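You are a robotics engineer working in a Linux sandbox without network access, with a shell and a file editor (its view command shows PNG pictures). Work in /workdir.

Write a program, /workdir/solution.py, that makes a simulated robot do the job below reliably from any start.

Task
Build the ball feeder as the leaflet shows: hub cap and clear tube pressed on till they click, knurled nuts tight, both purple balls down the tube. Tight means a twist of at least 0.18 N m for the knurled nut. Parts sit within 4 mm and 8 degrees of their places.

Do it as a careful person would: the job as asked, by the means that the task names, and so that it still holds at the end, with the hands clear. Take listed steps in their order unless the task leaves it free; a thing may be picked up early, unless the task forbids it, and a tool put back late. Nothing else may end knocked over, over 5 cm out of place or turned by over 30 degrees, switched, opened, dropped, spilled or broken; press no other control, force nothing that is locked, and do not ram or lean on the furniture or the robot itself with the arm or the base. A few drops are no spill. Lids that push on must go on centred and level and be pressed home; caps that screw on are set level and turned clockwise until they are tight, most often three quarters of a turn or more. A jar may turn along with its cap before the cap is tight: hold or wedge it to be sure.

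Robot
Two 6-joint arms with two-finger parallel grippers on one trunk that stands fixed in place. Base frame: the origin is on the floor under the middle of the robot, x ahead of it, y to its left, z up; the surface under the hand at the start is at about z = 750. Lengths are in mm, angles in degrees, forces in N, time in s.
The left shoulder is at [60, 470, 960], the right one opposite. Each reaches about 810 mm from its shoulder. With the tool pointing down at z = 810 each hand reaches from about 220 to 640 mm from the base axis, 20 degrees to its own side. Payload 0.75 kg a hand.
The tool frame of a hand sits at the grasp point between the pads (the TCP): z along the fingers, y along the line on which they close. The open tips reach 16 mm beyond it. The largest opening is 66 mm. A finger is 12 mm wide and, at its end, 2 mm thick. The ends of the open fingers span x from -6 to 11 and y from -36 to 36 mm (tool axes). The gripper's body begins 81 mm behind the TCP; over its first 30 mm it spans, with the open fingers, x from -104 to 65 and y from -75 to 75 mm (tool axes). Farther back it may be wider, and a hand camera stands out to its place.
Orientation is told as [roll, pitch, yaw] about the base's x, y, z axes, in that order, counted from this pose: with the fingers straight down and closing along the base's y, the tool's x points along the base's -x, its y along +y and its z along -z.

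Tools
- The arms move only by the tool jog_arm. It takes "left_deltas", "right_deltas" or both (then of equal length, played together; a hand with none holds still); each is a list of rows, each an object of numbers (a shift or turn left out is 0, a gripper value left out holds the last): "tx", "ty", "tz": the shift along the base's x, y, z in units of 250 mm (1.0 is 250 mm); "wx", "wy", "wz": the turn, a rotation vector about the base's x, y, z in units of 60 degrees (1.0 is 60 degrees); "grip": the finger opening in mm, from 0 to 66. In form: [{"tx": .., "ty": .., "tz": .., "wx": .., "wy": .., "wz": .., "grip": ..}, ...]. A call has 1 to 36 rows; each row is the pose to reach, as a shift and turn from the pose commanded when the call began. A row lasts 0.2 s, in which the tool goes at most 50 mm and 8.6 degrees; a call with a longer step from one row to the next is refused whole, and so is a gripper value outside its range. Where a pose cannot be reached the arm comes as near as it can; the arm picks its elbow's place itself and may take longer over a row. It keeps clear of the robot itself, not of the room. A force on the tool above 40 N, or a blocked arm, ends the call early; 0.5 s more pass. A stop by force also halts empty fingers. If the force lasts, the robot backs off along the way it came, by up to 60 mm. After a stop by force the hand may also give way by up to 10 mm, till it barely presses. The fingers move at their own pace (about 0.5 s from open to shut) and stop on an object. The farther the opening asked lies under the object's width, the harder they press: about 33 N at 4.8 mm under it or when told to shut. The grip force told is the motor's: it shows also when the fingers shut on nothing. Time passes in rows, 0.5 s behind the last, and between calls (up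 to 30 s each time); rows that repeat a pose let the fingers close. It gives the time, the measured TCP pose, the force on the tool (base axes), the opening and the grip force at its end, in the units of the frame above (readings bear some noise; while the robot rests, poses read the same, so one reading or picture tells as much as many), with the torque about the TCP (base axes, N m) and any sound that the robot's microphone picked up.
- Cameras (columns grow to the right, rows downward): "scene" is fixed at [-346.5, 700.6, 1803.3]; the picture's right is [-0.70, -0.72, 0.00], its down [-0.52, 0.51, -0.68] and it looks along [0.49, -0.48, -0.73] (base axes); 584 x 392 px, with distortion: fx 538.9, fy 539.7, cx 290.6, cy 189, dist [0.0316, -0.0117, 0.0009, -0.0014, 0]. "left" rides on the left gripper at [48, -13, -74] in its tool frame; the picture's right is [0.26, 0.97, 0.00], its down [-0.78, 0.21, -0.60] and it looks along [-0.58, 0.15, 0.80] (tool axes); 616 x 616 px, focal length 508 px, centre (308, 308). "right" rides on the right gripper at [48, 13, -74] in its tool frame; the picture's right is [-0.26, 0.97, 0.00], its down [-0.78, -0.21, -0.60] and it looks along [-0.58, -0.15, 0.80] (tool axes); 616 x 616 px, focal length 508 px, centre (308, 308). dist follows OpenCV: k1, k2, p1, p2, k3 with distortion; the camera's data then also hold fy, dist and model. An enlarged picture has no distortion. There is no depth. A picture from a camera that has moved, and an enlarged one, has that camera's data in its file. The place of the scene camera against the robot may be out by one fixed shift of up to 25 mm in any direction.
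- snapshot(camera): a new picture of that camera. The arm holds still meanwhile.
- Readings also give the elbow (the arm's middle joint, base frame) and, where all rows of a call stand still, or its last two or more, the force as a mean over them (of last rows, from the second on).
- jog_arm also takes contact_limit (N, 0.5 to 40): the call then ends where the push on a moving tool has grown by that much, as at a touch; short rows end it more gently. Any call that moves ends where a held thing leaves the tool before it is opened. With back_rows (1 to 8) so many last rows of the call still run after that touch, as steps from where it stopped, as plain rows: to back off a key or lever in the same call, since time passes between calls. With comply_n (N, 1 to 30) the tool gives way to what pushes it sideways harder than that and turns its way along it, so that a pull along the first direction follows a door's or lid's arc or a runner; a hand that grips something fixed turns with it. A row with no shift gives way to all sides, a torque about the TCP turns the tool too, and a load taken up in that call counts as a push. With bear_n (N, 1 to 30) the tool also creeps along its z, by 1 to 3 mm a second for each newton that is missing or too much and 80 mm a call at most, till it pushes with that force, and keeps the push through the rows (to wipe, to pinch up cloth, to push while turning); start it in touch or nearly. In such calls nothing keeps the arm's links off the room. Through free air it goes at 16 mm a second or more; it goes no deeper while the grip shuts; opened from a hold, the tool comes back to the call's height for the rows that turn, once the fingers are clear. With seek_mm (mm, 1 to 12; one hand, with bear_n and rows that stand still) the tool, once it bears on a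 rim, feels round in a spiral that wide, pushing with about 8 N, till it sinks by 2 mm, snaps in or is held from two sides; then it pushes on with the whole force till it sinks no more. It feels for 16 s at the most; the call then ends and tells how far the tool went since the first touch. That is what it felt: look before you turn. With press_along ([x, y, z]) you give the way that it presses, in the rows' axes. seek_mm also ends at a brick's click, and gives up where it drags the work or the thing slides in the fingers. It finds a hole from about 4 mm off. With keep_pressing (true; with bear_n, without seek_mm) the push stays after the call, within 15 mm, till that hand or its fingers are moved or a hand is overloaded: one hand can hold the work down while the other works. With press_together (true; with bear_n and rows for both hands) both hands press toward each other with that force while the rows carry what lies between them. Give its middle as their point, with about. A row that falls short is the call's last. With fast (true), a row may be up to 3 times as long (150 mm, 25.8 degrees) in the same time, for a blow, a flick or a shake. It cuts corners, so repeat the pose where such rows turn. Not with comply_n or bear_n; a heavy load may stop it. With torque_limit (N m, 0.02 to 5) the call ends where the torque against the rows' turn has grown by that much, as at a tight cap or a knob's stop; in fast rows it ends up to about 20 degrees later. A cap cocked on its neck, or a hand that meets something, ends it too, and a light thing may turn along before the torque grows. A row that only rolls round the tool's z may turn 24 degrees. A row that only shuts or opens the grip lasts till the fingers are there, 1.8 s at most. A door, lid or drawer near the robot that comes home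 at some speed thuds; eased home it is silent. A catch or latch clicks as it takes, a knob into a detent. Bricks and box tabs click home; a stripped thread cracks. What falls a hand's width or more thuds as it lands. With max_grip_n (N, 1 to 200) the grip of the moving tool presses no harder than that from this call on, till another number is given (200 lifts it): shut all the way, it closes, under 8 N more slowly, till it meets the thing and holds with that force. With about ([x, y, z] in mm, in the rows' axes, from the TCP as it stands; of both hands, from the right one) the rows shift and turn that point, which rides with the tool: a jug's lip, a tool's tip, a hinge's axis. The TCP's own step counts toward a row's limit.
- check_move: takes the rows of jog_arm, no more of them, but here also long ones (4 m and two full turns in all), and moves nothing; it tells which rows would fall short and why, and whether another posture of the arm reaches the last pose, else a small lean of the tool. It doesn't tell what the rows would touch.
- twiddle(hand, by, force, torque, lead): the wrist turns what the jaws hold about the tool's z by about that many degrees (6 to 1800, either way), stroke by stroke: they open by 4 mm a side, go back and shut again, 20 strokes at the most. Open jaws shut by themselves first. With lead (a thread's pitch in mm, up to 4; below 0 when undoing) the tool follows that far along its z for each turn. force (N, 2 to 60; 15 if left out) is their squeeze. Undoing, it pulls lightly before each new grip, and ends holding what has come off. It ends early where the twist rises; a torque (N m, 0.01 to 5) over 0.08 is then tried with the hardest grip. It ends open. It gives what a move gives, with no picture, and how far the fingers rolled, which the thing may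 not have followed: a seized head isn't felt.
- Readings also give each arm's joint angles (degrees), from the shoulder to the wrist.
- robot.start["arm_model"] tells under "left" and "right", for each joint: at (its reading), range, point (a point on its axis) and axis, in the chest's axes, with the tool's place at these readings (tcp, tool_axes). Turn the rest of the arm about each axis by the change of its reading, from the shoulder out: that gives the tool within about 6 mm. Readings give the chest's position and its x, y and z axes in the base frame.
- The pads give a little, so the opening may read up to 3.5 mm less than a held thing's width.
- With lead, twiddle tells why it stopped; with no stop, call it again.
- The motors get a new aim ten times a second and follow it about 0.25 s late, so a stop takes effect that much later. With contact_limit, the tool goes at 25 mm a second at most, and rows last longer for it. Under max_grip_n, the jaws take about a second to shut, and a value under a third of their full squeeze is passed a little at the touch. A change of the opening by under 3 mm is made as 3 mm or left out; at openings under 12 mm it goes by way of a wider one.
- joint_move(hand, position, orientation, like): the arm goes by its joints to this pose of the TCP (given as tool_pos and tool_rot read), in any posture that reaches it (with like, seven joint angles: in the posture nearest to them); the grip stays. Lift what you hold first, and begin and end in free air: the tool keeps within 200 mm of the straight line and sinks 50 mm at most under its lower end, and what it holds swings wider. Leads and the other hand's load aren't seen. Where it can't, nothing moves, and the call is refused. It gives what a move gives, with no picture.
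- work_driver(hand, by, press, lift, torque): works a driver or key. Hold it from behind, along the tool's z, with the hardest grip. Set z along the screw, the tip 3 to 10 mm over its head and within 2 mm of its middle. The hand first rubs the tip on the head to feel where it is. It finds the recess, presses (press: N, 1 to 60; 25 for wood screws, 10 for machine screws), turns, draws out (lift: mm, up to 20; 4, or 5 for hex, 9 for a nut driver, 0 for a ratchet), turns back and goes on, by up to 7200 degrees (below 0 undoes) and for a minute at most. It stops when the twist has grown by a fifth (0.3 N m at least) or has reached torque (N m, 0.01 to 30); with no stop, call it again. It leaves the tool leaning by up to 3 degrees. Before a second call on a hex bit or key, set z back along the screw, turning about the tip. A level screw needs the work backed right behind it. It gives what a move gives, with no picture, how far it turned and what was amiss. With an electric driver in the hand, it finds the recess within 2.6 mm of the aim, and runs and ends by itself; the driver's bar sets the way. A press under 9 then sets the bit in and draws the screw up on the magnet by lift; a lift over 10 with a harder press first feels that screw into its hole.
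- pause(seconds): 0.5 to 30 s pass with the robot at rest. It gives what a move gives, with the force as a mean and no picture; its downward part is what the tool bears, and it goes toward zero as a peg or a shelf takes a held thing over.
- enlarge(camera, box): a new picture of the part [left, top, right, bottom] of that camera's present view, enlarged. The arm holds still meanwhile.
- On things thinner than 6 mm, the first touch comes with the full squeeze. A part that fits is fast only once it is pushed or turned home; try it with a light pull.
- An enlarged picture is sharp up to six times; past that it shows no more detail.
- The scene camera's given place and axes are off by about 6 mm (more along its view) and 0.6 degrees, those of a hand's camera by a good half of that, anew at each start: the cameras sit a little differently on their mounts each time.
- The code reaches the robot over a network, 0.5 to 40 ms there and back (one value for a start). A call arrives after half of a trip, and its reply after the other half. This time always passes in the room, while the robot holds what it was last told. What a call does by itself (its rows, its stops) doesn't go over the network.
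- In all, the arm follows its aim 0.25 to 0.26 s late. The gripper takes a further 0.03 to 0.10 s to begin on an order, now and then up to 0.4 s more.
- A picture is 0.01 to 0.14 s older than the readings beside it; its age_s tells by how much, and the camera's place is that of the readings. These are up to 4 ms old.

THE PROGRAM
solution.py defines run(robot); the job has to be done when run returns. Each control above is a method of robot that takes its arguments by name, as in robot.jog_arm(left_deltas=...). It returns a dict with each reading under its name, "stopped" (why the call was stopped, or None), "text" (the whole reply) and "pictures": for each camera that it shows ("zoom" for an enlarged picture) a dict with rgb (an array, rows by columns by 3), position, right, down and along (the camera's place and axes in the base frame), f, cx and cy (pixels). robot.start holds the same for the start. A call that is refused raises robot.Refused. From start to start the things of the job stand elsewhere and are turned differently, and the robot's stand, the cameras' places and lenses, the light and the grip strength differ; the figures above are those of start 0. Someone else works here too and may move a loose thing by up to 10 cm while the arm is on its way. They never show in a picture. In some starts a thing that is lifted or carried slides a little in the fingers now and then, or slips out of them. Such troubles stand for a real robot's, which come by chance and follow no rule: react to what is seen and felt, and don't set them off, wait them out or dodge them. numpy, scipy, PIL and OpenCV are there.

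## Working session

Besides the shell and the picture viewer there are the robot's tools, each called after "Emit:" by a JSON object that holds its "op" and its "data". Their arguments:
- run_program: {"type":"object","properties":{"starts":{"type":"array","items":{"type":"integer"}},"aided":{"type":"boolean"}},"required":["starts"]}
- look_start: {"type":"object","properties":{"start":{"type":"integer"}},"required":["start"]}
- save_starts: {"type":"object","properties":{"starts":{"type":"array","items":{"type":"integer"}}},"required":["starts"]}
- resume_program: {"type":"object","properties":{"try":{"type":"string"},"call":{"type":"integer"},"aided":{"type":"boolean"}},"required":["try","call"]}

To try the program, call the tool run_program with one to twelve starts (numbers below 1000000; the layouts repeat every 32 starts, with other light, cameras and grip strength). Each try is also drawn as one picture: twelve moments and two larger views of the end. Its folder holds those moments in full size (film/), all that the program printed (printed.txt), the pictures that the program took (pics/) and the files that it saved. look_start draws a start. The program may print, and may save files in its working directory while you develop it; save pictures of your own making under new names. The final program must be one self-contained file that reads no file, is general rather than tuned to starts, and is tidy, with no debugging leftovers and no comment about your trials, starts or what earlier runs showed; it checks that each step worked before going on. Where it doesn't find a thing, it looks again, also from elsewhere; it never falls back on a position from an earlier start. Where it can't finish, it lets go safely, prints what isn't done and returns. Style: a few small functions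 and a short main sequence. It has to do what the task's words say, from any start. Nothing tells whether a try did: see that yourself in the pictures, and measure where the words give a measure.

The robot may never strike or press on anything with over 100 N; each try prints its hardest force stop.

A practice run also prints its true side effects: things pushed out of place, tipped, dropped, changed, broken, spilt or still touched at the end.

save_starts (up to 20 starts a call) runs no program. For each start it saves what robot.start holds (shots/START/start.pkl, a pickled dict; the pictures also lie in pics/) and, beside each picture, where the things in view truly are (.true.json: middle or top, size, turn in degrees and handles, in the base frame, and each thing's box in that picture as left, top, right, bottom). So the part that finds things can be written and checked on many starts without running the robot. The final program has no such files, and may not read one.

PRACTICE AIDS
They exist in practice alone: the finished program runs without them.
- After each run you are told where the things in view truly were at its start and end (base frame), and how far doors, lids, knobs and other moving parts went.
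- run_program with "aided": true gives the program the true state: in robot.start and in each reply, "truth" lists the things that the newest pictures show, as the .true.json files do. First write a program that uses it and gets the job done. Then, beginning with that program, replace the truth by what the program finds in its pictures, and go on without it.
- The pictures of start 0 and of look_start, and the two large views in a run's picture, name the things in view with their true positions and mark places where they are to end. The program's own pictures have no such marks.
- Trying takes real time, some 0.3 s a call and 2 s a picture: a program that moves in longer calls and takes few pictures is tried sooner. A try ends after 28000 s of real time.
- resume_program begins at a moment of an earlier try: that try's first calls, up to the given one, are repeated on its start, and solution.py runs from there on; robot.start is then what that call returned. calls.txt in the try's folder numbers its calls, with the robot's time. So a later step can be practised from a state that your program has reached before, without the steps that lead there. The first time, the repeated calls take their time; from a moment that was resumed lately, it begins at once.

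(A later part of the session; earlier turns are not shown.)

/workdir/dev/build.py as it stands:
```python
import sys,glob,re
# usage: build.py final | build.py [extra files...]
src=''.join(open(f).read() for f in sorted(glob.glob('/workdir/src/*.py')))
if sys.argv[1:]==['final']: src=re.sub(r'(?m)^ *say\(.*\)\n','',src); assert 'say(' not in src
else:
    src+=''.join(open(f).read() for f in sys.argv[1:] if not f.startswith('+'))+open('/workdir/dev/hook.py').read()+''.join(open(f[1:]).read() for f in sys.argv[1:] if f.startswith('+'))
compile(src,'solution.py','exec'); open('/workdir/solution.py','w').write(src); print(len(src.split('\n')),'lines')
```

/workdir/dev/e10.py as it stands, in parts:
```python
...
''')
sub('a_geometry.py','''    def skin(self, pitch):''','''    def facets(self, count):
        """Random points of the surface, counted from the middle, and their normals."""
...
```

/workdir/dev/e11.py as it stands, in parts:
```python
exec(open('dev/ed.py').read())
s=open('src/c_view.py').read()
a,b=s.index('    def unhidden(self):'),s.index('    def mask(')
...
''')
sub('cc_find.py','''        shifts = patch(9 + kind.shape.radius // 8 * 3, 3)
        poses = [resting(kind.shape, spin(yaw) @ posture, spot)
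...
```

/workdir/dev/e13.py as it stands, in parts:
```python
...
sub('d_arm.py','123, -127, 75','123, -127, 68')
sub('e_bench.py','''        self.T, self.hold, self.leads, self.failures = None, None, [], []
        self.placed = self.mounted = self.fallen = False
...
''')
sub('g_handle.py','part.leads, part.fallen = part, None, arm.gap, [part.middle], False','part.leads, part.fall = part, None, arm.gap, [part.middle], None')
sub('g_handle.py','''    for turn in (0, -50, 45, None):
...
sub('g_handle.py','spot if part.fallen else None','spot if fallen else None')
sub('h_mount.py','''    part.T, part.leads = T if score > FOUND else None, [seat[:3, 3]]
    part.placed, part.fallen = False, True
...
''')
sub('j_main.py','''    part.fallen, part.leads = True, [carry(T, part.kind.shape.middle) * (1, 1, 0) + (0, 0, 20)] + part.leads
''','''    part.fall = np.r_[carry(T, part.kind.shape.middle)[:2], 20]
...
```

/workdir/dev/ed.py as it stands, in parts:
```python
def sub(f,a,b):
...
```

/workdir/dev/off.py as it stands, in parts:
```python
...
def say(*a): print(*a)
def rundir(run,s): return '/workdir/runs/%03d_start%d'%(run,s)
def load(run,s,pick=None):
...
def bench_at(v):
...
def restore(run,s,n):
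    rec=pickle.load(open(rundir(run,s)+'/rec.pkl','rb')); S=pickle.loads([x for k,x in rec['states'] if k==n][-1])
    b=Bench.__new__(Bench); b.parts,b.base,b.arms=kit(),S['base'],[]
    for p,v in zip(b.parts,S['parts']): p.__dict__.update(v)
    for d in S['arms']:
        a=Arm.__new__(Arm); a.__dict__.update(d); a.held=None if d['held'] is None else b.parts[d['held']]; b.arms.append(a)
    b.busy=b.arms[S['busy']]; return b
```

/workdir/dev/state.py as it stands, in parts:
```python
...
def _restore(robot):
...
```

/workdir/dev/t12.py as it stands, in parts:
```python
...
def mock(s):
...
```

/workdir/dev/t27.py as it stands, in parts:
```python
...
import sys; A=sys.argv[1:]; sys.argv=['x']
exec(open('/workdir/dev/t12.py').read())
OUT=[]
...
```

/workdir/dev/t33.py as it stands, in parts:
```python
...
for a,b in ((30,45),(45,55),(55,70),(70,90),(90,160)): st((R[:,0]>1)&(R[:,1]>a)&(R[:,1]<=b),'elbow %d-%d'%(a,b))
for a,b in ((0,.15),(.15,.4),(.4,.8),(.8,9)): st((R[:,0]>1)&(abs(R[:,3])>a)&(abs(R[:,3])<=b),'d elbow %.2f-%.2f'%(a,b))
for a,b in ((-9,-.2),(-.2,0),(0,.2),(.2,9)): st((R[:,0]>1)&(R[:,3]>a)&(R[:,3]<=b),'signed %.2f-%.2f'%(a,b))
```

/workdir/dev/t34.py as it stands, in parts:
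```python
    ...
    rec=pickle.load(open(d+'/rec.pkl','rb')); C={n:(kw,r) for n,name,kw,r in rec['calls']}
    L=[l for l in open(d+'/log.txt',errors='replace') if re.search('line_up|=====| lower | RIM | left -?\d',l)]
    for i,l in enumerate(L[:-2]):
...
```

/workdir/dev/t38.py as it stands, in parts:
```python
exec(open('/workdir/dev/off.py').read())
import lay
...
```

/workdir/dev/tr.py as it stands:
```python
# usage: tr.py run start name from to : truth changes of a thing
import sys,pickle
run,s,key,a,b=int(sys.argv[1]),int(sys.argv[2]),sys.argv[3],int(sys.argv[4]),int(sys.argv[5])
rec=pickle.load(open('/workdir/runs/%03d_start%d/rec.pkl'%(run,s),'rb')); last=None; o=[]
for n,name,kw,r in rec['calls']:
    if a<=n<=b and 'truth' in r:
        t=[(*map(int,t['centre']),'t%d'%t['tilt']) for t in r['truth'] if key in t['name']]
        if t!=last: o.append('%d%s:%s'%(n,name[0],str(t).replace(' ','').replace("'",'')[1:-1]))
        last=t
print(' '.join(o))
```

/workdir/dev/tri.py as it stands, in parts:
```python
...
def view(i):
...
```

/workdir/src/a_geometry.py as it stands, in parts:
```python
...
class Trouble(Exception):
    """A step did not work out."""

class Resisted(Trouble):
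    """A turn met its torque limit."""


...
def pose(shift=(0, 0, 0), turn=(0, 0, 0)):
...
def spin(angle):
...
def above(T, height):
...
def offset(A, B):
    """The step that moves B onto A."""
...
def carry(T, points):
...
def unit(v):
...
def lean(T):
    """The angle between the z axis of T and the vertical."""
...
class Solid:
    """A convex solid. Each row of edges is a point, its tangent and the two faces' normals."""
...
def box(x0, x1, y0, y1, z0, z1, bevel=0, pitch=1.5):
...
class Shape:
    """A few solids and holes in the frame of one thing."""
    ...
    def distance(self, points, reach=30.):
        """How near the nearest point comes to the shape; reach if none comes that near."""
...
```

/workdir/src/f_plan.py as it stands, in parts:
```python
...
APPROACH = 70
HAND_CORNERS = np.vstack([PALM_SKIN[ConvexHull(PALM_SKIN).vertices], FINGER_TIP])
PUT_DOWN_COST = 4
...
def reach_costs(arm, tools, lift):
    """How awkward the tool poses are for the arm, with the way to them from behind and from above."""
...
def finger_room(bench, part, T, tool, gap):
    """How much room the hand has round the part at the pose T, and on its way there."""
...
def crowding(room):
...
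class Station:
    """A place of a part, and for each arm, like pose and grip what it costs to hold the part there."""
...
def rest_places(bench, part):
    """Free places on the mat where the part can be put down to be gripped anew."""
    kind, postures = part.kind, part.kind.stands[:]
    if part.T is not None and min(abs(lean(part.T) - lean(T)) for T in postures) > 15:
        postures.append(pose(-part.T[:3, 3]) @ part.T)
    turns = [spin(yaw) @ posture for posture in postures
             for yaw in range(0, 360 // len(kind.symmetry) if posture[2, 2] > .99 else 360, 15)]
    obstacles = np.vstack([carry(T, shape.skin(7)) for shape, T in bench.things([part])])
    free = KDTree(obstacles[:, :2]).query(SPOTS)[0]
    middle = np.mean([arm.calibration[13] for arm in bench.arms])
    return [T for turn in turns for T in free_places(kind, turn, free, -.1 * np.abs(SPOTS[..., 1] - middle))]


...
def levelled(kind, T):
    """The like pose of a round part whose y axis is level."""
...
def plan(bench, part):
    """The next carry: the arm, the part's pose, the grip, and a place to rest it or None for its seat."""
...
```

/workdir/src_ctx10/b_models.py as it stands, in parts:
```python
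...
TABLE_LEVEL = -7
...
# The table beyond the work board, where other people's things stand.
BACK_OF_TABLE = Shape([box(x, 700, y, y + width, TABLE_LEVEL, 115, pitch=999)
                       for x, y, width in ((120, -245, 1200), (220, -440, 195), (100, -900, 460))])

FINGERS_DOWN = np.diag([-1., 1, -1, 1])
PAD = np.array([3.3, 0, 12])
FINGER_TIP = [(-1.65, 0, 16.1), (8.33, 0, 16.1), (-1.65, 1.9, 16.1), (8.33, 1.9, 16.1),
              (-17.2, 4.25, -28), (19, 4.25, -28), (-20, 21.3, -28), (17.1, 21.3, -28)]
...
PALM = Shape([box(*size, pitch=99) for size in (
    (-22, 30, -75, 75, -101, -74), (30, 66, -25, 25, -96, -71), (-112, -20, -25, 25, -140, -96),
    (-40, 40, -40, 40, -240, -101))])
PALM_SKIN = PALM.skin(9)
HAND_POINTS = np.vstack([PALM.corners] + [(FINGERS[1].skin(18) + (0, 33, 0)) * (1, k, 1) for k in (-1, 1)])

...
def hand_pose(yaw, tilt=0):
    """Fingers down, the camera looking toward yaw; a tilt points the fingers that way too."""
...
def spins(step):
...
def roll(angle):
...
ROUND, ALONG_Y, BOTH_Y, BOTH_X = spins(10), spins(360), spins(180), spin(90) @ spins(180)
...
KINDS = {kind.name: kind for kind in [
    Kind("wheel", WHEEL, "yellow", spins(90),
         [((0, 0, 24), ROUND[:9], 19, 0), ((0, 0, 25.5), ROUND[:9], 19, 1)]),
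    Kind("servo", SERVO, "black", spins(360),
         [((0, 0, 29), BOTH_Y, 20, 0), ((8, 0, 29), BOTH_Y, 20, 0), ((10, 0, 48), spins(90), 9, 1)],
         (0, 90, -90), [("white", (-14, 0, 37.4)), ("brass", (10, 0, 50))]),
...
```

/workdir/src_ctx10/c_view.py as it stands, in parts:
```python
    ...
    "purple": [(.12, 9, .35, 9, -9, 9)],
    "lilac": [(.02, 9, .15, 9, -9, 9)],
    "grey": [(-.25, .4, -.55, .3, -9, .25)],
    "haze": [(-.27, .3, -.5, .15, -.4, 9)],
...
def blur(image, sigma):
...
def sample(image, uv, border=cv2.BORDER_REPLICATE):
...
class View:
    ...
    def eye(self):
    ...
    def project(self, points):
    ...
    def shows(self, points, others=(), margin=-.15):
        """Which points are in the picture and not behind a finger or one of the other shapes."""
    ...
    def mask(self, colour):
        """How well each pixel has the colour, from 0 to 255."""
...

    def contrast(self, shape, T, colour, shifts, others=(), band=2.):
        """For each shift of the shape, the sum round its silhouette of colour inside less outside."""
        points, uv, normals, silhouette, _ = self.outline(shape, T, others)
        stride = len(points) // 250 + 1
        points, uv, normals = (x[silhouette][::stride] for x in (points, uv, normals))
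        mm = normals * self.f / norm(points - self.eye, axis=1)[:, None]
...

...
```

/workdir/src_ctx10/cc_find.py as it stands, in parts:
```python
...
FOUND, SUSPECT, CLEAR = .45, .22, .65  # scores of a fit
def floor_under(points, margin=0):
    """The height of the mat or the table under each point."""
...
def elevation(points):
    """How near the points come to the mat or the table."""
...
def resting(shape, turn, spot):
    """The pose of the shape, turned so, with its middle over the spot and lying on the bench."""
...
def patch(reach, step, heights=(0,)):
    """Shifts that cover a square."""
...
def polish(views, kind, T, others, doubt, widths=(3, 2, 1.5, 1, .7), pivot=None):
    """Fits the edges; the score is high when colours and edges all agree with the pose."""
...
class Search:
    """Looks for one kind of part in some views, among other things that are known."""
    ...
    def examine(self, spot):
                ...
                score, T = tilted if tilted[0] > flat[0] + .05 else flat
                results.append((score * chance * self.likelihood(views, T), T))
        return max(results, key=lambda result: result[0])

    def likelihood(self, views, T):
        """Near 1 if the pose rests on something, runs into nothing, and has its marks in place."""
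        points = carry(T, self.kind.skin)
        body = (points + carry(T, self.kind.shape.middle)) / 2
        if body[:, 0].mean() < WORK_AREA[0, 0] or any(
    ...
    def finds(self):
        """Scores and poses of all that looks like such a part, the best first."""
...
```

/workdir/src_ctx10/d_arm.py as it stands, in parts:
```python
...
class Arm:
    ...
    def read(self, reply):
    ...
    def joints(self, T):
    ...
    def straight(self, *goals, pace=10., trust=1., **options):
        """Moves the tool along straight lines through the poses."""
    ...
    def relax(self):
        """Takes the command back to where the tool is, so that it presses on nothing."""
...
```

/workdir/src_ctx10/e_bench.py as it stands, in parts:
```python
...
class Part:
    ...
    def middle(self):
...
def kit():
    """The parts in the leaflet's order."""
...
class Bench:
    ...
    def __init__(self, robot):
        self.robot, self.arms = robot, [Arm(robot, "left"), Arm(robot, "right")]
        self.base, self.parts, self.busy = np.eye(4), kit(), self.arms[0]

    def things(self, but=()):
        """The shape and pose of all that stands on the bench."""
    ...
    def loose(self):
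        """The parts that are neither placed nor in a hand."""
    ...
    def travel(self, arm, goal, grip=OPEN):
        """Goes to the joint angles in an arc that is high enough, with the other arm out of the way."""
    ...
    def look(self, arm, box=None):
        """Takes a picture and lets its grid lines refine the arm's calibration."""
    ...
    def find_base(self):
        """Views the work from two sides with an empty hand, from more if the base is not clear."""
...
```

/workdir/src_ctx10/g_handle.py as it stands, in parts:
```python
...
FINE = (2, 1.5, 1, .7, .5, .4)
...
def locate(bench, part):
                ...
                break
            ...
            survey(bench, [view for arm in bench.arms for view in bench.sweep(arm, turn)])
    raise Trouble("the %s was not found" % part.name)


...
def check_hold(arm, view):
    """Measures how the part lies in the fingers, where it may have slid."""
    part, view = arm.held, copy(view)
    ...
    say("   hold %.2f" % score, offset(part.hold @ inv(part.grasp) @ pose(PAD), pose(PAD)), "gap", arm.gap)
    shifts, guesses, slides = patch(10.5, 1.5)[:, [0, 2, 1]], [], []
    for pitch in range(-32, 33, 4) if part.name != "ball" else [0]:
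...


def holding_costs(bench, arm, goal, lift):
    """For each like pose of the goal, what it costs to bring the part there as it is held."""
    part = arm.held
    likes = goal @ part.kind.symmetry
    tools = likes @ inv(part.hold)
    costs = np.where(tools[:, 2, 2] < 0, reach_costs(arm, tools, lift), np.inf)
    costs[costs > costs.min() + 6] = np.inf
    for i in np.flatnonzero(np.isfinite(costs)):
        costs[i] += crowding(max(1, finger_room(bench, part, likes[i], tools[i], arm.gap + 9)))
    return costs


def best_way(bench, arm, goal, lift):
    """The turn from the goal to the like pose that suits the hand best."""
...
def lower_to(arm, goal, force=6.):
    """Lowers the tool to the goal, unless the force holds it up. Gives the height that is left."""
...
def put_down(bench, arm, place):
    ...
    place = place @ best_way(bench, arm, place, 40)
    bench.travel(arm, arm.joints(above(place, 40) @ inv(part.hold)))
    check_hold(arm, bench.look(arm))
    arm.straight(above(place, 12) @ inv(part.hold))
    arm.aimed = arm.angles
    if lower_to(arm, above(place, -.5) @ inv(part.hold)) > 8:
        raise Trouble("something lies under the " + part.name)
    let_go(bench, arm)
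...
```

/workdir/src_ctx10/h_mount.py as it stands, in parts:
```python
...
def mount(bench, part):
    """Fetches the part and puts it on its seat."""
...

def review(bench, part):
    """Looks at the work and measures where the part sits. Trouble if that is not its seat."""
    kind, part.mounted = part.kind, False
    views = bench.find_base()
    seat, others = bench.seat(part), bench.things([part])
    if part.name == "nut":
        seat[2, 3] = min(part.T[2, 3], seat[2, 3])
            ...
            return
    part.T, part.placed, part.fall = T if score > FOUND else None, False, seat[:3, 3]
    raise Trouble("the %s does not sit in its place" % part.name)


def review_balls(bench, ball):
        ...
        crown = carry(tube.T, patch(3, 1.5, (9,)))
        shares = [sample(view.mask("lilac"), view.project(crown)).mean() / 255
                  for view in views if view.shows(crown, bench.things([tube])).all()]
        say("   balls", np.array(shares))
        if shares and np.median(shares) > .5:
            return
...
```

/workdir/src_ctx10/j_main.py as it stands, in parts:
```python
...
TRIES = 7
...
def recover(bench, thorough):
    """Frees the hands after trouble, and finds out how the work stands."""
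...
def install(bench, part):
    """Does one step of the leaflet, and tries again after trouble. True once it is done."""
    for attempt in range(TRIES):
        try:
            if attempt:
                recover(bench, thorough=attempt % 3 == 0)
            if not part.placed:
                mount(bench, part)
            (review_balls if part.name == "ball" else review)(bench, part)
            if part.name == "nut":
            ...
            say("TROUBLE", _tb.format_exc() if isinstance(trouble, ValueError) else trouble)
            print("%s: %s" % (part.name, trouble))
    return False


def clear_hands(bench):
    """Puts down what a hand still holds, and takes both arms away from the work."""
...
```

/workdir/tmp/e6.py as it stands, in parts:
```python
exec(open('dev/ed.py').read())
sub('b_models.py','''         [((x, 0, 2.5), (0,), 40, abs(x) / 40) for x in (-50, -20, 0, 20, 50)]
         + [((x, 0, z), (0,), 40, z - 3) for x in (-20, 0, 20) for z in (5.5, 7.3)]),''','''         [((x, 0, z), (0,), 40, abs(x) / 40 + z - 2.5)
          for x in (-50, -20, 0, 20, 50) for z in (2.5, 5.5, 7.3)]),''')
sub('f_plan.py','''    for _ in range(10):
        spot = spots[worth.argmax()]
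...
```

View /workdir/tmp/a.png

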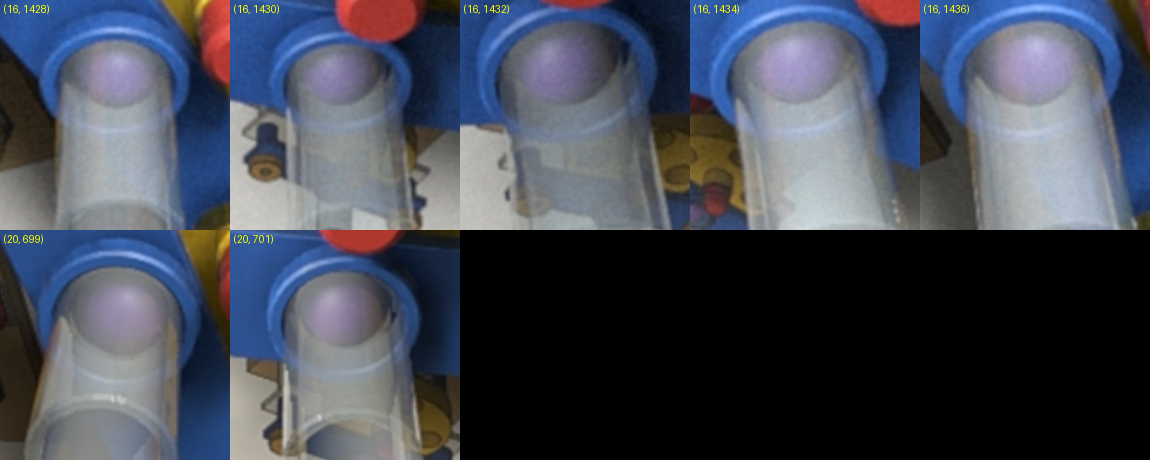

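```bash
cd /workdir && export OMP_NUM_THREADS=1 && cat > dev/t39.py <<'E'
exec(open('/workdir/dev/off.py').read())
def tint(view,points):
    r,g,b=np.log(sample(blur(view.rgb,1),view.project(points))+4).mean(0); return (r+b)/2-g
for run,s in [(24,k) for k in (2,3,6,7,11,14)]+[(26,k) for k in (16,20,21)]:
    L=open(rundir(run,s)+'/log.txt').read().split('\n')
    n2=[int(l.split()[0]) for l in L if ' balls ' in l][0]; n0=[int(l.split()[0]) for l in L if '===== ball' in l][0]
    out=[]
    for n in (n0,n2):
        rec,V=load(run,s,lambda k,r:n-4<=r['n']<=n)
        for v in V:
            T=v.rec['parts'][8][0]; out.append('%.2f-%.2f'%(tint(v,carry(T,patch(3,1.5,(9,)))),tint(v,carry(T,patch(3,1.5,(32,))))))
        out.append('|')
    print(run,s,*out)
E
python3 dev/t39.py; cat > dev/t40.py <<'E'
exec(open('/workdir/dev/off.py').read())
# roll of the held part
K=kit()
for run,s in [(26,16),(26,18),(26,20),(26,21),(24,2),(24,3),(24,6),(24,7),(24,11),(24,14)]:
    rec,V=load(run,s,lambda k,r:r.get('held')==int(sys.argv[1]) and k>0)
    out=[]
    for v in V[:3]+V[3:][-2:]:
        k=v.rec['held']; kind=K[k].kind; h=v.rec['parts'][k][1]; v.T=inv(v.rec['tool'])@v.T; v.fingers=v.fingers[:2]
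        s0,T0=polish([v],kind,h,(),(.6,.15,.6,.2,1.5,.2),FINE,PAD)
        R=[]
        up=unit(h[:3,2]); ax=unit(np.cross((0,1,0),up))
        for a in (0,-5,5):
            s1,T1=polish([v],kind,pose(PAD,ax*a)@pose(-PAD)@h,(),(.6,.15,.6,3,1.5,3*abs(ax[2])+.2),FINE,PAD); R.append((s1,T1))
        s1,T1=max(R,key=lambda r:r[0])
        out.append('%.2f>%.2f r%.1f y%.1f'%(s0,s1,offset(T1,h)[3:]@ax,offset(T1,h)[3:]@up))
    print(run,s,' | '.join(out))
E
python3 dev/t40.py 5
```

```text
24 2 -0.01--0.01 -0.01--0.04 | 0.15--0.02 0.32-0.08 |
24 3 -0.03--0.00 -0.05-0.02 | 0.18--0.03 0.34-0.02 |
24 6 -0.02--0.05 -0.00--0.06 | 0.10--0.02 0.13--0.02 |
24 7 0.00-0.01 0.01-0.00 | 0.13-0.01 0.16-0.00 |
24 11 -0.01--0.01 -0.01--0.03 | 0.17--0.02 0.30-0.07 |
24 14 0.02-0.01 0.01-0.01 | 0.15-0.02 0.17-0.01 |
26 16 0.01--0.03 0.04--0.06 | 0.08--0.01 0.09--0.00 |
26 20 -0.01--0.01 -0.01--0.02 | 0.08--0.01 0.11--0.02 |
26 21 -0.03--0.03 -0.02--0.05 | 0.06--0.03 0.11--0.04 |
26 16 0.54>0.75 r-5.6 y-1.0 | 0.54>0.75 r-5.9 y-0.9 | 0.56>0.64 r-4.5 y-0.4 | 0.76>0.76 r-0.6 y-0.0 | 0.75>0.76 r-0.3 y-0.1
26 18 0.71>0.70 r-0.8 y0.2 | 0.70>0.69 r-0.7 y0.2 | 0.70>0.69 r-0.5 y0.2
26 20 0.71>0.71 r0.5 y0.0 | 0.72>0.72 r-0.1 y-0.0 | 0.70>0.70 r-0.5 y0.0
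26 21 0.71>0.71 r1.3 y0.0 | 0.71>0.71 r0.5 y0.1 | 0.70>0.70 r0.3 y0.2
24 2 0.79>0.80 r-0.4 y-0.0 | 0.80>0.80 r-0.3 y-0.0
24 3 0.72>0.72 r-0.5 y0.1 | 0.73>0.73 r0.5 y0.1
24 6 0.78>0.78 r-0.4 y0.0 | 0.78>0.77 r-0.3 y-0.0
24 7 0.70>0.73 r2.4 y-0.2 | 0.69>0.73 r1.3 y-0.2
24 11 0.69>0.69 r-0.6 y0.1 | 0.68>0.68 r1.2 y0.2
24 14 0.70>0.70 r0.4 y-0.1 | 0.69>0.71 r0.5 y-0.1
```

```bash
cd /workdir && export OMP_NUM_THREADS=1 && for k in 0 1 2 3 8; do echo part $k; python3 dev/t40.py $k | cut -c1-150; done
```

```text
part 0
26 16 0.53>0.52 r-0.6 y-0.1 | 0.66>0.66 r-0.1 y0.1 | 0.62>0.62 r0.1 y0.2
26 18 0.83>0.83 r0.2 y-0.1 | 0.80>0.80 r0.2 y-0.2 | 0.84>0.83 r0.5 y-1.0 | 0.60>0.71 r1.2 y1.6 | 0.67>0.82 r1.8 y-0.1
26 20 0.45>0.52 r2.2 y-0.1 | 0.56>0.59 r0.5 y-0.2 | 0.72>0.72 r0.3 y-0.1
26 21 0.78>0.78 r-0.0 y0.1 | 0.67>0.67 r-0.0 y0.1 | 0.63>0.65 r0.1 y0.3
24 2 0.67>0.69 r0.8 y-0.0 | 0.62>0.66 r0.7 y0.0
24 3 0.63>0.64 r0.3 y0.1 | 0.57>0.56 r0.3 y0.2 | 0.62>0.62 r0.2 y0.1
24 6 0.69>0.69 r0.0 y0.3 | 0.67>0.67 r-0.4 y0.4 | 0.53>0.50 r-0.3 y0.6
24 7 0.67>0.74 r-1.9 y0.1 | 0.67>0.74 r-1.5 y0.0
24 11 0.52>0.53 r-0.1 y0.0 | 0.65>0.64 r-0.0 y0.0
24 14 0.67>0.67 r-0.1 y-0.0 | 0.53>0.53 r-0.1 y-0.0
part 1
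26 16 0.87>0.89 r1.1 y0.4 | 0.82>0.83 r0.4 y0.2 | 0.82>0.82 r0.5 y0.2 | 0.82>0.83 r0.9 y0.3
26 18 0.85>0.85 r-0.4 y0.2 | 0.85>0.85 r-1.1 y0.2
26 20 0.82>0.83 r0.1 y-0.0 | 0.82>0.83 r0.1 y-0.0
26 21 0.85>0.86 r0.7 y0.2 | 0.84>0.85 r0.8 y0.2
24 2 0.75>0.76 r-1.6 y0.3 | 0.74>0.76 r-1.9 y0.3
24 3 0.88>0.87 r0.1 y0.0 | 0.87>0.87 r0.1 y0.1
24 6 0.88>0.88 r0.6 y-0.0 | 0.88>0.88 r0.4 y0.0
24 7 0.88>0.88 r0.4 y0.2 | 0.88>0.88 r0.7 y0.2 | 0.88>0.88 r0.5 y0.1 | 0.88>0.89 r0.4 y0.1 | 0.89>0.89 r0.4 y0.1
24 11 0.77>0.78 r-0.2 y0.2 | 0.77>0.78 r-0.4 y0.1
24 14 0.89>0.89 r0.1 y0.3 | 0.80>0.80 r-0.6 y0.0 | 0.79>0.79 r-0.5 y0.1 | 0.81>0.80 r-0.1 y0.2 | 0.81>0.81 r-0.5 y0.0
part 2
26 16 0.68>0.71 r3.8 y0.1 | 0.67>0.69 r3.8 y0.0 | 0.67>0.68 r3.6 y0.2
26 18 0.80>0.80 r-0.2 y0.0 | 0.80>0.80 r-0.1 y0.0 | 0.80>0.80 r0.0 y-0.0
26 20 0.81>0.81 r-0.9 y-0.1 | 0.81>0.81 r-0.8 y-0.1 | 0.78>0.76 r3.8 y0.1
26 21 0.79>0.80 r2.1 y0.4 | 0.80>0.80 r-0.3 y0.4 | 0.78>0.78 r3.7 y0.5
24 2 0.69>0.71 r1.1 y0.2 | 0.69>0.69 r0.6 y0.0
24 3 0.70>0.72 r1.1 y0.3 | 0.72>0.71 r1.3 y0.3
24 6 0.62>0.66 r1.2 y-1.2 | 0.64>0.68 r1.1 y-1.0 | 0.49>0.49 r-3.1 y-0.6 | 0.72>0.72 r1.1 y-0.1 | 0.71>0.71 r1.0 y-0.2
24 7 0.83>0.83 r0.4 y-0.0 | 0.83>0.84 r0.2 y-0.0
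24 11 0.78>0.78 r-0.1 y-0.0 | 0.77>0.77 r-0.0 y-0.0
24 14 0.70>0.70 r0.0 y0.3 | 0.68>0.69 r-0.4 y0.0
part 3
26 16 0.77>0.77 r0.0 y-0.0 | 0.77>0.77 r0.0 y-0.0
26 18 0.77>0.78 r-0.1 y-0.0 | 0.77>0.77 r-0.1 y-0.0 | 0.70>0.78 r0.0 y-2.6
26 20 0.72>0.73 r-0.1 y0.2 | 0.72>0.72 r-0.2 y0.4
26 21 0.69>0.69 r-0.0 y0.4 | 0.69>0.68 r0.0 y0.2 | 0.70>0.70 r0.5 y0.3 | 0.73>0.72 r-0.0 y0.1 | 0.73>0.73 r-0.0 y0.2
24 2 0.76>0.76 r-0.0 y0.0 | 0.74>0.74 r-0.0 y0.0
24 3 0.78>0.78 r0.0 y0.4 | 0.77>0.77 r0.0 y0.4
24 6 0.68>0.73 r0.0 y-3.5 | 0.67>0.71 r0.2 y-3.4 | 0.61>0.65 r0.4 y-1.7 | 0.60>0.68 r-0.0 y-5.8
24 7 0.71>0.79 r-0.2 y3.0 | 0.72>0.82 r-0.2 y3.0
24 11 0.62>0.61 r-0.2 y-0.1 | 0.63>0.63 r0.1 y-0.3
24 14 0.77>0.77 r0.1 y0.0 | 0.76>0.76 r0.1 y0.0
part 8
26 16 0.44>0.43 r0.2 y-0.9 | 0.40>0.41 r0.5 y1.1 | 0.48>0.48 r0.2 y0.3
26 18 
26 20 0.15>0.18 r-0.1 y-0.4 | 0.23>0.23 r0.0 y-0.0
26 21 0.21>0.22 r-0.1 y-0.3 | 0.26>0.27 r-4.2 y-0.2
24 2 0.68>0.69 r0.0 y-0.6 | 0.64>0.64 r0.0 y-0.7 | 0.66>0.67 r0.0 y-0.9 | 0.66>0.67 r-0.0 y-0.8
24 3 0.54>0.54 r-0.1 y-0.9 | 0.53>0.53 r-0.0 y-1.2 | 0.52>0.52 r-0.1 y-0.9
24 6 0.18>0.20 r4.4 y-0.0 | 0.25>0.23 r-0.1 y-0.1 | 0.17>0.18 r-0.1 y-0.1 | 0.19>0.19 r-0.1 y-0.2 | 0.23>0.23 r-0.1 y-0.3
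24 7 0.07>0.16 r3.9 y-2.8 | 0.07>0.17 r-4.6 y0.4
24 11 0.36>0.36 r0.5 y-0.1 | 0.31>0.32 r0.3 y-0.3
24 14 0.12>0.13 r-4.8 y-0.1 | 0.29>0.29 r-0.2 y-0.3
```

```bash
cd /workdir && export OMP_NUM_THREADS=1 && python3 - <<'E'
exec(open('dev/ed.py').read())
# keep-out
sub('b_models.py','''BACK_OF_TABLE = Shape([box(x, 700, y, y + width, TABLE_LEVEL, 115, pitch=999)
                       for x, y, width in ((120, -245, 1200), (220, -440, 195), (100, -900, 460))])''',
'''BACK_OF_TABLE = Shape([Solid([(x, y, z) for x, y in corners for z in (TABLE_LEVEL, 115)], 999) for corners in (
    ((125, 900), (125, 460), (245, 200), (700, 200), (700, 900)),
    ((220, -245), (220, -440), (700, -440), (700, -245)), ((100, -440), (100, -900), (700, -900), (700, -440)))])''')
sub('b_models.py','''[((0, 0, 29), BOTH_Y, 20, 0), ((8, 0, 29), BOTH_Y, 20, 0), ((10, 0, 48), spins(90), 9, 1)],''',
'''[((x, 0, z), BOTH_Y, 20, (z - 23) / 8) for x in (0, 8) for z in (23, 29)] + [((10, 0, 48), spins(90), 9, 2)],''')
sub('b_models.py','''PAD = np.array([3.3, 0, 12])''','''PAD, TIP = np.array([3.3, 0, 12]), np.array([3.3, 0, 16.1])''')
# second round of the search
sub('cc_find.py','''                results.append((score * chance * self.likelihood(views, T), T))
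        return max(results, key=lambda result: result[0])
''','''                results.append((score * chance * self.likelihood(views, T), T))
        score, best = max(results, key=lambda result: result[0])
        for angle in range(0, 90, 10) if kind.name == "wheel" and score > SUSPECT else ():
            score, T = polish(views, kind, best @ spin(angle), self.others, (2, 2, 2, 4, 4, 8))
            results.append((score * self.likelihood(views, T), T))
        return max(results, key=lambda result: result[0])
''')
# roll and yaw in the fingers
sub('g_handle.py','''    """Measures how the part lies in the fingers, where it may have slid."""''','''    """Measures how the part lies in the fingers, where it may have been caught aslant or have slid."""''')
sub('g_handle.py','''    shifts, guesses, slides = patch(10.5, 1.5)''','''    for angle in (-4, 4):
        guess = pose(PAD, (angle, 0, 0)) @ pose(-PAD) @ part.grasp
        other, T = polish([view], part.kind, guess, (), (.6, .15, .6, 3, 1.5, 3), FINE, PAD)
        if other > max(score + .05, FOUND):
            say("   ASLANT %.2f" % other, offset(T @ inv(part.grasp) @ pose(PAD), pose(PAD)))
            score, part.hold, part.grasp = other, T, T
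    shifts, guesses, slides = patch(10.5, 1.5)''')
# putting down
sub('g_handle.py','''def holding_costs(bench, arm, goal, lift):
    """For each like pose of the goal, what it costs to bring the part there as it is held."""
    part = arm.held
    likes = goal @ part.kind.symmetry
    tools = likes @ inv(part.hold)
    costs = np.where(tools[:, 2, 2] < 0, reach_costs(arm, tools, lift), np.inf)
    costs[costs > costs.min() + 6] = np.inf
    for i in np.flatnonzero(np.isfinite(costs)):
        costs[i] += crowding(max(1, finger_room(bench, part, likes[i], tools[i], arm.gap + 9)))
    return costs
''','''def headroom(arm, goal):
    """How far above the goal the held part has to stay for the hand to be clear of the mat."""
    tool = goal @ inv(arm.held.hold)
    return max(0, 8 - elevation(carry(tool, HAND_CORNERS[:-len(FINGER_TIP)])), -elevation(carry(tool, FINGER_TIP)))


def holding_costs(bench, arm, goal, lift):
    """For each like pose of the goal, what it costs to bring the part there as it is held."""
    part = arm.held
    drops = np.array([headroom(arm, T) for T in goal @ part.kind.symmetry])
    likes = np.array([above(T, drop) for T, drop in zip(goal @ part.kind.symmetry, drops)])
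    tools = likes @ inv(part.hold)
    costs = np.where(tools[:, 2, 2] < 0, reach_costs(arm, tools, lift) + drops / 4, np.inf)
    costs[costs > costs.min() + 6] = np.inf
    for i in np.flatnonzero(np.isfinite(costs)):
        room = finger_room(bench, part, likes[i], tools[i], arm.gap + 9)
        costs[i] += crowding(max(1, room)) + 3 * max(0, 1 - room)
    return costs
''')
sub('g_handle.py','''    bench.travel(arm, arm.joints(above(place, 40) @ inv(part.hold)))
    check_hold(arm, bench.look(arm))
    arm.straight(above(place, 12) @ inv(part.hold))
    arm.aimed = arm.angles
    if lower_to(arm, above(place, -.5) @ inv(part.hold)) > 8:
        raise''','''    bench.travel(arm, arm.joints(above(place, headroom(arm, place) + 40) @ inv(part.hold)))
    check_hold(arm, bench.look(arm))
    place = above(place, headroom(arm, place))
    arm.straight(above(place, 12) @ inv(part.hold))
    arm.aimed = arm.angles
    if lower_to(arm, above(place, -.5) @ inv(part.hold)) > 8:
        bench.blocked.append(carry(place, part.kind.skin))
        raise''')
sub('f_plan.py','''for shape, T in bench.things([part])])''','''for shape, T in bench.things([part])] + bench.blocked)''')
sub('e_bench.py','''        self.base, self.parts, self.busy = np.eye(4), kit(), self.arms[0]''','''        self.base, self.parts, self.busy, self.blocked = np.eye(4), kit(), self.arms[0], []''')
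# balls
sub('c_view.py','''    "lilac": [(.02, 9, .15, 9, -9, 9)],
''','')
sub('c_view.py','''    def contrast(self, shape''','''    def purpleness(self, points):
        """By how much red and blue outweigh green at these points."""
        r, g, b = np.log(sample(blur(self.rgb, 1), self.project(points)) + 4).mean(0)
        return (r + b) / 2 - g

    def contrast(self, shape''')
sub('h_mount.py','''        shares = [sample(view.mask("lilac"), view.project(crown)).mean() / 255
                  for view in views if view.shows(crown, bench.things([tube])).all()]
        say("   balls", np.array(shares))
        if shares and np.median(shares) > .5:''','''        tints = [view.purpleness(crown) for view in views if view.shows(crown, bench.things([tube])).all()]
        say("   balls", np.array(tints))
        if tints and np.median(tints) > .05:''')
# review and tamping
sub('h_mount.py','''    views = bench.find_base()
    seat, others = bench.seat(part), bench.things([part])
''','''    views, best = bench.find_base(), (FOUND, None)
    seat, others = bench.seat(part), bench.things([part])
''')
sub('h_mount.py','''            return
    part.T, part.placed, part.fall = T if score > FOUND else None, False, seat[:3, 3]
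''','''            return
        best = max(best, (score, T), key=lambda result: result[0])
    part.T, part.placed, part.fall = best[1], False, seat[:3, 3]
''')
sub('h_mount.py','''def review(bench, part):''','''def has_jammed(bench, part):
    """Whether a plate is on both posts, but was last seen stuck on its way down."""
    if part.entry < 40 or part.T is None:
        return False
    step = offset(part.T, bench.seat(part))
    return norm(step[:2]) < 5 and step[2] < part.entry - 4 and lean(part.T) < 15


def tamp(bench, part):
    """Presses the higher end of a jammed plate down with the shut fingers."""
    top, options = part.kind.shape.solids[0].high[2], []
    point = max(carry(part.T, [(x, 0, top) for x in (-36, 36)]), key=lambda end: end[2])
    depth = point[2] - bench.seat(part)[2, 3] - top
    tools = np.array([pose(point - (0, 0, depth)) @ hand_pose(yaw, tilt) @ pose(-TIP)
                      for yaw in range(0, 360, 15) for tilt in range(0, 46, 5)])
    for arm in bench.arms:
        costs = reach_costs(arm, tools, depth + 45)
        options += [(costs[i] + crowding(finger_room(bench, part, bench.seat(part), tools[i], 0)), arm, tools[i])
                    for i in np.argsort(costs)[:40]]
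    cost, arm, tool = min(options, key=lambda option: option[0])
    say("=====", "tamp", cost, arm.side, point, depth, lean(tool))
    if not np.isfinite(cost):
        raise Trouble("no hand can press the %s down" % part.name)
    bench.travel(arm, arm.joints(above(tool, depth + 45)), 0)
    bench.look(arm)
    arm.straight(above(tool, depth + 8))
    arm.aimed = arm.angles
    lower_to(arm, above(tool, -1), 10)
    arm.relax()
    arm.straight(above(tool, depth + 45))
    part.T, part.placed = bench.seat(part), True


def review(bench, part):''')
sub('j_main.py','''    for attempt in range(TRIES):
        try:
            if attempt:
                recover(bench, thorough=attempt % 3 == 0)
            if not part.placed:
                mount(bench, part)
''','''    misses = 0
    for attempt in range(TRIES):
        try:
            if attempt:
                recover(bench, thorough=misses > 0 or attempt % 3 == 0)
            if not part.placed:
                (tamp if has_jammed(bench, part) and attempt % 3 else mount)(bench, part)
''')
sub('j_main.py','''            print("%s: %s" % (part.name, trouble))
''','''            print("%s: %s" % (part.name, trouble))
            misses += isinstance(trouble, Missing)
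            if misses > 1:
                break
''')
sub('a_geometry.py','''class Resisted(Trouble):''','''class Missing(Trouble):
    """A part is nowhere to be seen."""


class Resisted(Trouble):''')
sub('g_handle.py','''raise Trouble("the %s was not found" % part.name)''','''raise Missing("the %s was not found" % part.name)''')
sub('f_plan.py','''HAND_CORNERS = np.vstack([PALM_SKIN[ConvexHull(PALM_SKIN).vertices], FINGER_TIP])''','''HAND_CORNERS = np.vstack([PALM.corners, FINGER_TIP])''')
sub('g_handle.py','''HAND_CORNERS[:-len(FINGER_TIP)]''','''PALM.corners''')
sub('/workdir/dev/off.py','''b.parts,b.base,b.arms=kit(),S['base'],[]''','''b.parts,b.base,b.arms,b.blocked=kit(),S['base'],[],[]''')
E
cat > dev/t41.py <<'E'
exec(open('/workdir/dev/off.py').read())
rec,V=load(26,21,lambda k,r:r['n'] in (150,152)); b=bench_at(V[0]); t0=time.time()
for s,T in Search(V,KINDS['wheel'],b.things([b.parts[3]])).finds(): print('wheel %.2f'%s,T[:3,3],lean(T),np.degrees(np.arctan2(T[1,0],T[0,0]))%90,time.time()-t0)
b=restore(26,17,104); plan(b,b.parts[1])
b=restore(26,19,198); p=b.parts[2]; print(has_jammed(b,p),offset(p.T,b.seat(p)))
class Stop(Exception): pass
def stop(*a): print('travel',a[1].round()); raise Stop
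b.travel=stop
try: tamp(b,p)
except Stop: pass
# set the shelf aside as it was held
rec,V=load(26,19,lambda k,r:r['n']==232); arm=b.arms[0]; arm.held=p; p.hold=V[0].rec['parts'][2][1]; p.T=None; arm.gap=38.3; t0=time.time()
P=rest_places(b,p); c=[holding_costs(b,arm,T,40).min() for T in P]; T=P[int(np.argmin(c))]; print(min(c),T[:3,3],headroom(arm,T@best_way(b,arm,T,40)),time.time()-t0)
E
python3 dev/t41.py; cat dev/mkres.py; cat dev/x_nut2.py | head -20
```

```text
wheel 0.89 [-26.9  342.37   0.24] 7.987704283225102 11.150431277982221 3.507899284362793
plan chute cost 6.1 [('left', [0.0, 0.0, 13.0], 'tilts', [10, 10], array([-146.,   12.,    0.])), ('right', [0.0, -12.0, 13.0], 'tilts', [5, 5], array([-22., -37.,  18.]))]
True [-2.21  0.46 10.94  2.31 -0.7  -2.19]
===== tamp 1.2332363550758576 left [31.33 36.33 68.42] 12.386801308171478 135.0
travel [-50.  52.  51.  35.  42. -54.]
14.218280517030742 [-42. 164.   0.] 40.06256976650527 0.48022890090942383
# usage: mkres.py run start call  -> writes dev/state.py which gives _restore(robot)
import sys,pickle,base64,zlib
run,s,n=map(int,sys.argv[1:4]); rec=pickle.load(open('/workdir/runs/%03d_start%d/rec.pkl'%(run,s),'rb'))
st=[x for k,x in rec['states'] if k==n][-1]
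open('/workdir/dev/state.py','w').write('''
import base64 as _b64, zlib as _zl
def _restore(robot):
    S = _pk.loads(_zl.decompress(_b64.b64decode(%r))); _N[0] = %d
    b = Bench.__new__(Bench); b.robot, b.parts, b.base, b.arms = robot, kit(), S['base'], []
    for p, v in zip(b.parts, S['parts']):
        if isinstance(v, dict): p.__dict__.update(v)
        else: p.T, p.hold, p.mounted = v
    for d in S['arms']:
        a = Arm.__new__(Arm); a.__dict__.update(d); a.robot = robot; a.reply = dict(text=''); a.held = None if d['held'] is None else b.parts[d['held']]; b.arms.append(a)
    b.__dict__.update(S.get('more', {})); b.busy = b.arms[S.get('busy', 0)]; say('bench', b)
    return b
'''%(base64.b64encode(zlib.compress(st)),n))

def _ang():
    tot, last, b0, b = 0, None, None, 0
    for n, name, kw, r in _REC['calls']:
        T = r.get('truth', [])
        for t in T:
            if t['name'] == 'feeder base': b0 = t['yaw'] if b0 is None else b0; b = t['yaw'] - b0
        N = [t for t in T if t['name'] == 'knurled nut' and t['centre'][2] > 840]
        if not N: continue
        t = max(N, key=lambda t: t['centre'][1])
        if last is not None: tot += (last - t['yaw'] + 90) % 360 - 90
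        last = t['yaw']
    return tot + b, b
def _probe(bench, arm, part, tilt, yaws, step, count, **options):
    watch_nut(bench, arm, part)
    start = round_nut(part, yaws[:1], tilt)[0]
    arm.straight(start, pace=5); line_up(arm, start, [PAD], 1.8, 2)
    middle = carry(inv(arm.tool()) @ part.T, KNURL) * (1, 0, 1)
    arm.grip(0); t0 = arm.tool(); out = ['start %d t%.2f' % (_ang()[0], arm.torque[2])]
    for k in range(count):
```

```bash
cd /workdir && export OMP_NUM_THREADS=1 && cat > dev/t42.py <<'E'
# planner on random layouts
import sys; A=sys.argv[1:]; sys.argv=['x']
exec(open('/workdir/dev/t12.py').read())
OUT=[]
def say(*a): OUT.append(' '.join(map(str,a)))
_M={}
def setup(k):
    rng=np.random.default_rng(1000+k); bench=mock(0)
    o=np.array([rng.choice([390,390,440,490,540]),rng.choice([-140,-90,-40,10,60]),757])
    for arm in bench.arms:
        arm.calibration[12:15]=arm.shoulder-o; arm.calibration[:6]=rng.uniform(-3,3,6)
    ys=dict(servo=(-20,390),chute=(-180,240),wheel=(220,355),cap=(-320,360),bridge=(-350,-80),nut=(-340,110),tube=(-330,200),ball=(-60,460))
    for p in bench.parts:
        if p.name!='shelf': p.T=None
    for p in sorted(bench.parts,key=lambda p:-p.kind.shape.radius):
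        while p.T is None:
            xy=np.array([rng.uniform(-172,62),rng.uniform(*ys[p.name])])
            if p.name=='wheel': xy[0]=rng.uniform(-90,50)
            post=roll(90) if p.name=='tube' or (p.name in('cap','servo') and rng.random()<.15) else np.eye(4)
            T=resting(p.kind.shape,spin(rng.uniform(0,360))@post,xy); P=carry(T,p.kind.skin)
            if p.name!='bridge' and len(set(floor_under(P)))>1 and floor_under(xy)<0: continue
            if p.name=='bridge' and floor_under(xy)<0: T=above(T,7)
            flat=P*(1,1,0)+(0,0,4)
            m=rng.choice([4,10,15])
            if P[:,0].max()<80 and P[:,0].min()>-187 and bench.distance(np.vstack([P,flat]),[p],m)>=m-.01: p.T=T
    return bench,o
for k in (range(int(A[0]),int(A[1])) if len(A)>1 else ()):
    bench,o=setup(k)
    for p in bench.parts:
        try:
            plan(bench,p)
            if float(OUT[-1].split()[3])>16 and p.name!='shelf': print(k,o[:2],p.middle.round(),round(lean(p.T)),OUT[-1].replace('array','')[5:200])
        except Trouble as e: print(k,o[:2],p.middle.round(),round(lean(p.T)),'!!',e,[(q.name,round(float(q.kind.shape.distance(carry(inv(q.T)@p.T,p.kind.skin),40)))) for q in bench.loose() if q is not p and q.kind.shape.distance(carry(inv(q.T)@p.T,p.kind.skin),40)<30])
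        p.T=bench.seat(p); p.mounted=p.placed=True
        if p.name=='ball': p.T=None
    print('done',k,flush=True)
E
(timeout 1500 python3 dev/t42.py 0 150 > tmp/t42.txt 2>&1 &) ; cat > dev/x_tamp.py <<'E'

def _run(robot):
    b = _restore(robot); b.blocked = []; p = b.parts[2]
    tamp(b, p); review(b, p); print('ok')
E
python3 dev/mkres.py 26 19 198 && python3 dev/build.py +dev/state.py +dev/x_tamp.py
```

```text
2135 lines
```

Emit:
{"op": "resume_program", "data": {"try": "026_start19", "call": 198, "aided": true}}

```text
start 19: the program ran to its end; ended at 415 s after 13 calls; force stops 0; side effects: none; picture: runs/027_start19/film.png
truly, at the start (base frame, mm): servo middle [569.0, 123.0, 795.0], turned 93.0 degrees; ball chute middle [464.0, 82.0, 771.0], turned 68.0 degrees; shelf plate middle [575.0, -260.0, 767.0], turned -90.0 degrees; pocket wheel middle [528.0, 265.0, 772.0], turned -97.0 degrees; tube bridge middle [451.0, -314.0, 774.0], turned -19.0 degrees; purple ball middle [397.0, 154.0, 766.0], turned 169.0 degrees; purple ball middle [606.0, 248.0, 766.0], turned 150.0 degrees; knurled nut middle [445.0, -81.0, 764.0], turned -93.0 degrees; knurled nut middle [382.0, -105.0, 764.0], turned -54.0 degrees; hub cap middle [440.0, -1.0, 764.0], turned 93.0 degrees; clear tube middle [564.0, -371.0, 770.0], turned 82.0 degrees; green work board middle [490.0, -40.0, 757.0], turned -90.0 degrees; feeder base middle [540.0, -40.0, 807.0], turned -90.0 degrees
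truly, at the end (base frame, mm): servo middle [540.0, -30.0, 813.0], turned -90.0 degrees; ball chute middle [519.0, -77.0, 789.0], turned -90.0 degrees; shelf plate middle [573.0, -40.0, 810.0], turned -90.0 degrees; pocket wheel middle [528.0, 265.0, 772.0], turned -97.0 degrees; tube bridge middle [451.0, -314.0, 774.0], turned -19.0 degrees; purple ball middle [397.0, 154.0, 766.0], turned 169.0 degrees; knurled nut middle [445.0, -81.0, 764.0], turned -93.0 degrees; knurled nut middle [382.0, -105.0, 764.0], turned -54.0 degrees; hub cap middle [440.0, -1.0, 764.0], turned 93.0 degrees; clear tube middle [561.0, -370.0, 770.0], turned 159.0 degrees; feeder base middle [540.0, -40.0, 807.0], turned -90.0 degrees; green work board middle [490.0, -40.0, 757.0], turned -90.0 degrees; ball feeder leaflet middle [722.0, -70.0, 883.0], turned -90.0 degrees; carrying handle middle [777.0, 292.0, 793.0], turned to 0.0 degrees (shut 0.0, open 90.0); craft stick middle [645.0, -450.0, 751.0], turned -78.0 degrees; left arrow key middle [811.0, 303.0, 854.0], slid to -0.0 (shut 0.0, open 2.0)
truly, parts that move: ctrl key slides from 0 (shut) to 2 (open) mm: -0 at the start, -0 to -0 on the way, -0 at the end; fn key slides from 0 (shut) to 2 (open) mm: -0 at the start, -0 to -0 on the way, -0 at the end; alt key slides from 0 (shut) to 2 (open) mm: -0 at the start, -0 to -0 on the way, -0 at the end; left shift key slides from 0 (shut) to 2 (open) mm: -0 at the start, -0 to -0 on the way, -0 at the end; Z key slides from 0 (shut) to 2 (open) mm: -0 at the start, -0 to -0 on the way, -0 at the end; carrying handle turns from 0 (shut) to 90 (open) degrees: 0 at the start, 0 to 0 on the way, 0 at the end; space key slides from 0 (shut) to 2 (open) mm: -0 at the start, -0 to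 -0 on the way, -0 at the end; left arrow key slides from 0 (shut) to 2 (open) mm: -0 at the start, -0 to -0 on the way, -0 at the end
ok
```

```bash
cd /workdir; cat runs/027_start19/log.txt | grep -v look | cut -c1-140; grep -v done tmp/t42.txt | cut -c1-220; tail -1 tmp/t42.txt; python3 dev/tr.py 26 19 "clear tube" 0 350; python3 - <<'E'
import pickle
for run,s,a,b in ((26,17,46,50),):
    rec=pickle.load(open('/workdir/runs/%03d_start%d/rec.pkl'%(run,s),'rb'))
    for n,name,kw,r in rec['calls']:
        if a<=n<=b: print(n,name,r.get('left_tool_pos'),[(t['name'],t['centre'],t['yaw']) for t in r.get('truth',[]) if t['name'] in('servo','clear tube')])
E
```

```text
 198    0.0 ===== tamp 1.2332363550758576 left [31.33 36.33 68.42] 12.386801308171478 135.0
 202  403.2    lower [-0.3   2.45 21.04] led 0.0 [ 1.4 -1.6  1.1]
 203  404.9    lower [-0.66  2.74  4.98] led 3.9 [-1.   1.4  3.9]
 204  406.2    lower [1.1  1.15 4.69] led 10.6 [-2.4  1.9  8.4]
 205  407.4    lower [ 2.58 -0.41  4.4 ] led 17.0 [-1.5  2.1 11.9]
 211  415.4    base [ 0.2  -0.21  0.13] at [ 0.42 -0.08  0.1 ] met 0.80
 211  415.4    review 0.78 met 0.92 [ 0.03  0.02  0.82 -0.23  0.48 -0.17] [ 0.03 -0.16  0.91  0.01  0.05 -0.06]
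 211  415.4 cpu 1.2786195099999997
3 [ 390 -140] [-95. 120.  10.] 90 servo cost 17.3 [('right', [10.0, 0.0, 48.0], 'tilts', [10, 10], ([ -31., -171.,   10.])), ('right', [10.0, 0.0, 48.0], 'tilts', [35, 55], ([ -38., -132.,    0.])), ('right', [0.0, 0.0, 
23 [390 -90] [-163.  -12.   14.] 0 !! no way to carry the chute []
29 [440  60] [-117.  -96.    7.] 0 !! no way to carry the cap [('bridge', 6)]
done 41
1j:(564,-371,770,t90) 49j:(561,-370,770,t90) 50j:(561,-370,770,t89)
46 jog_arm [291.0, 134.9, 812.2] [('servo', [288.0, 137.0, 795.0], 132.0), ('clear tube', [335.0, 7.0, 770.0], 54.0)]
47 jog_arm [290.4, 135.7, 800.5] [('servo', [288.0, 137.0, 795.0], 132.0), ('clear tube', [335.0, 7.0, 770.0], 54.0)]
48 jog_arm [290.4, 136.0, 800.3] [('servo', [288.0, 137.0, 795.0], 132.0), ('clear tube', [337.0, 10.0, 770.0], 58.0)]
49 jog_arm [292.1, 135.5, 843.2] [('servo', [289.0, 137.0, 838.0], 132.0), ('clear tube', [337.0, 10.0, 770.0], 58.0)]
50 jog_arm [297.9, -53.4, 835.6] [('servo', [301.0, -58.0, 829.0], -15.0), ('clear tube', [337.0, 10.0, 770.0], 58.0)]
```

```bash
cd /workdir && export OMP_NUM_THREADS=1 && cat > dev/t43.py <<'E'
import sys; B=sys.argv[1:]; sys.argv=['x']
exec(open('/workdir/dev/t42.py').read())
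for kk in B:
    k,i=map(int,kk.split(':')); b,o=setup(k)
    for p in b.parts[:i]: p.T=b.seat(p); p.mounted=p.placed=True
    p=b.parts[i]; print(k,o,p.name,p.middle.round(),'yaw',np.degrees(np.arctan2(p.T[1,0],p.T[0,0])).round(),lean(p.T),[(q.name,q.middle.round().tolist(),np.degrees(np.arctan2(q.T[1,0],q.T[0,0])).round()) for q in b.loose() if q is not p and norm(q.middle-p.middle)<130])
    here=Station(b,p,levelled(p.kind,p.T)); n=0; R=[]
    for s,l,g in np.argwhere(np.isfinite(here.costs)):
        tool=here.tools[l,g]; R.append((finger_room(b,p,p.T,tool,p.kind.widths[g]+7),s,l,g,here.costs[s,l,g]))
    R.sort(reverse=True); print(len(R),[(round(float(r[0]),1),int(r[1]),round(float(r[4]),1)) for r in R[:8]])
    seat=Station(b,p,b.seat(p),p.entry+30); print('seat',seat.costs.min((1,2)))
    try: plan(b,p); print(OUT[-1].replace('array','')[:250])
    except Trouble as e: print(e)
E
python3 dev/t43.py 23:1 29:4; grep -v done tmp/t42.txt | cut -c1-220 | tail -n +4; tail -1 tmp/t42.txt
```

```text
23 [390 -90 757] chute [-163.  -12.   14.] yaw -10.0 0.0 []
0 []
seat [inf  0.]
no way to carry the chute
done 44Traceback (most recent call last):
  File "/workdir/dev/t43.py", line 4, in <module>
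    k,i=map(int,kk.split(':')); b,o=setup(k)
                                    ~~~~~^^^
  File "<string>", line 8, in setup
  File "<string>", line 7, in mock
TypeError: 'list' object is not callable
```

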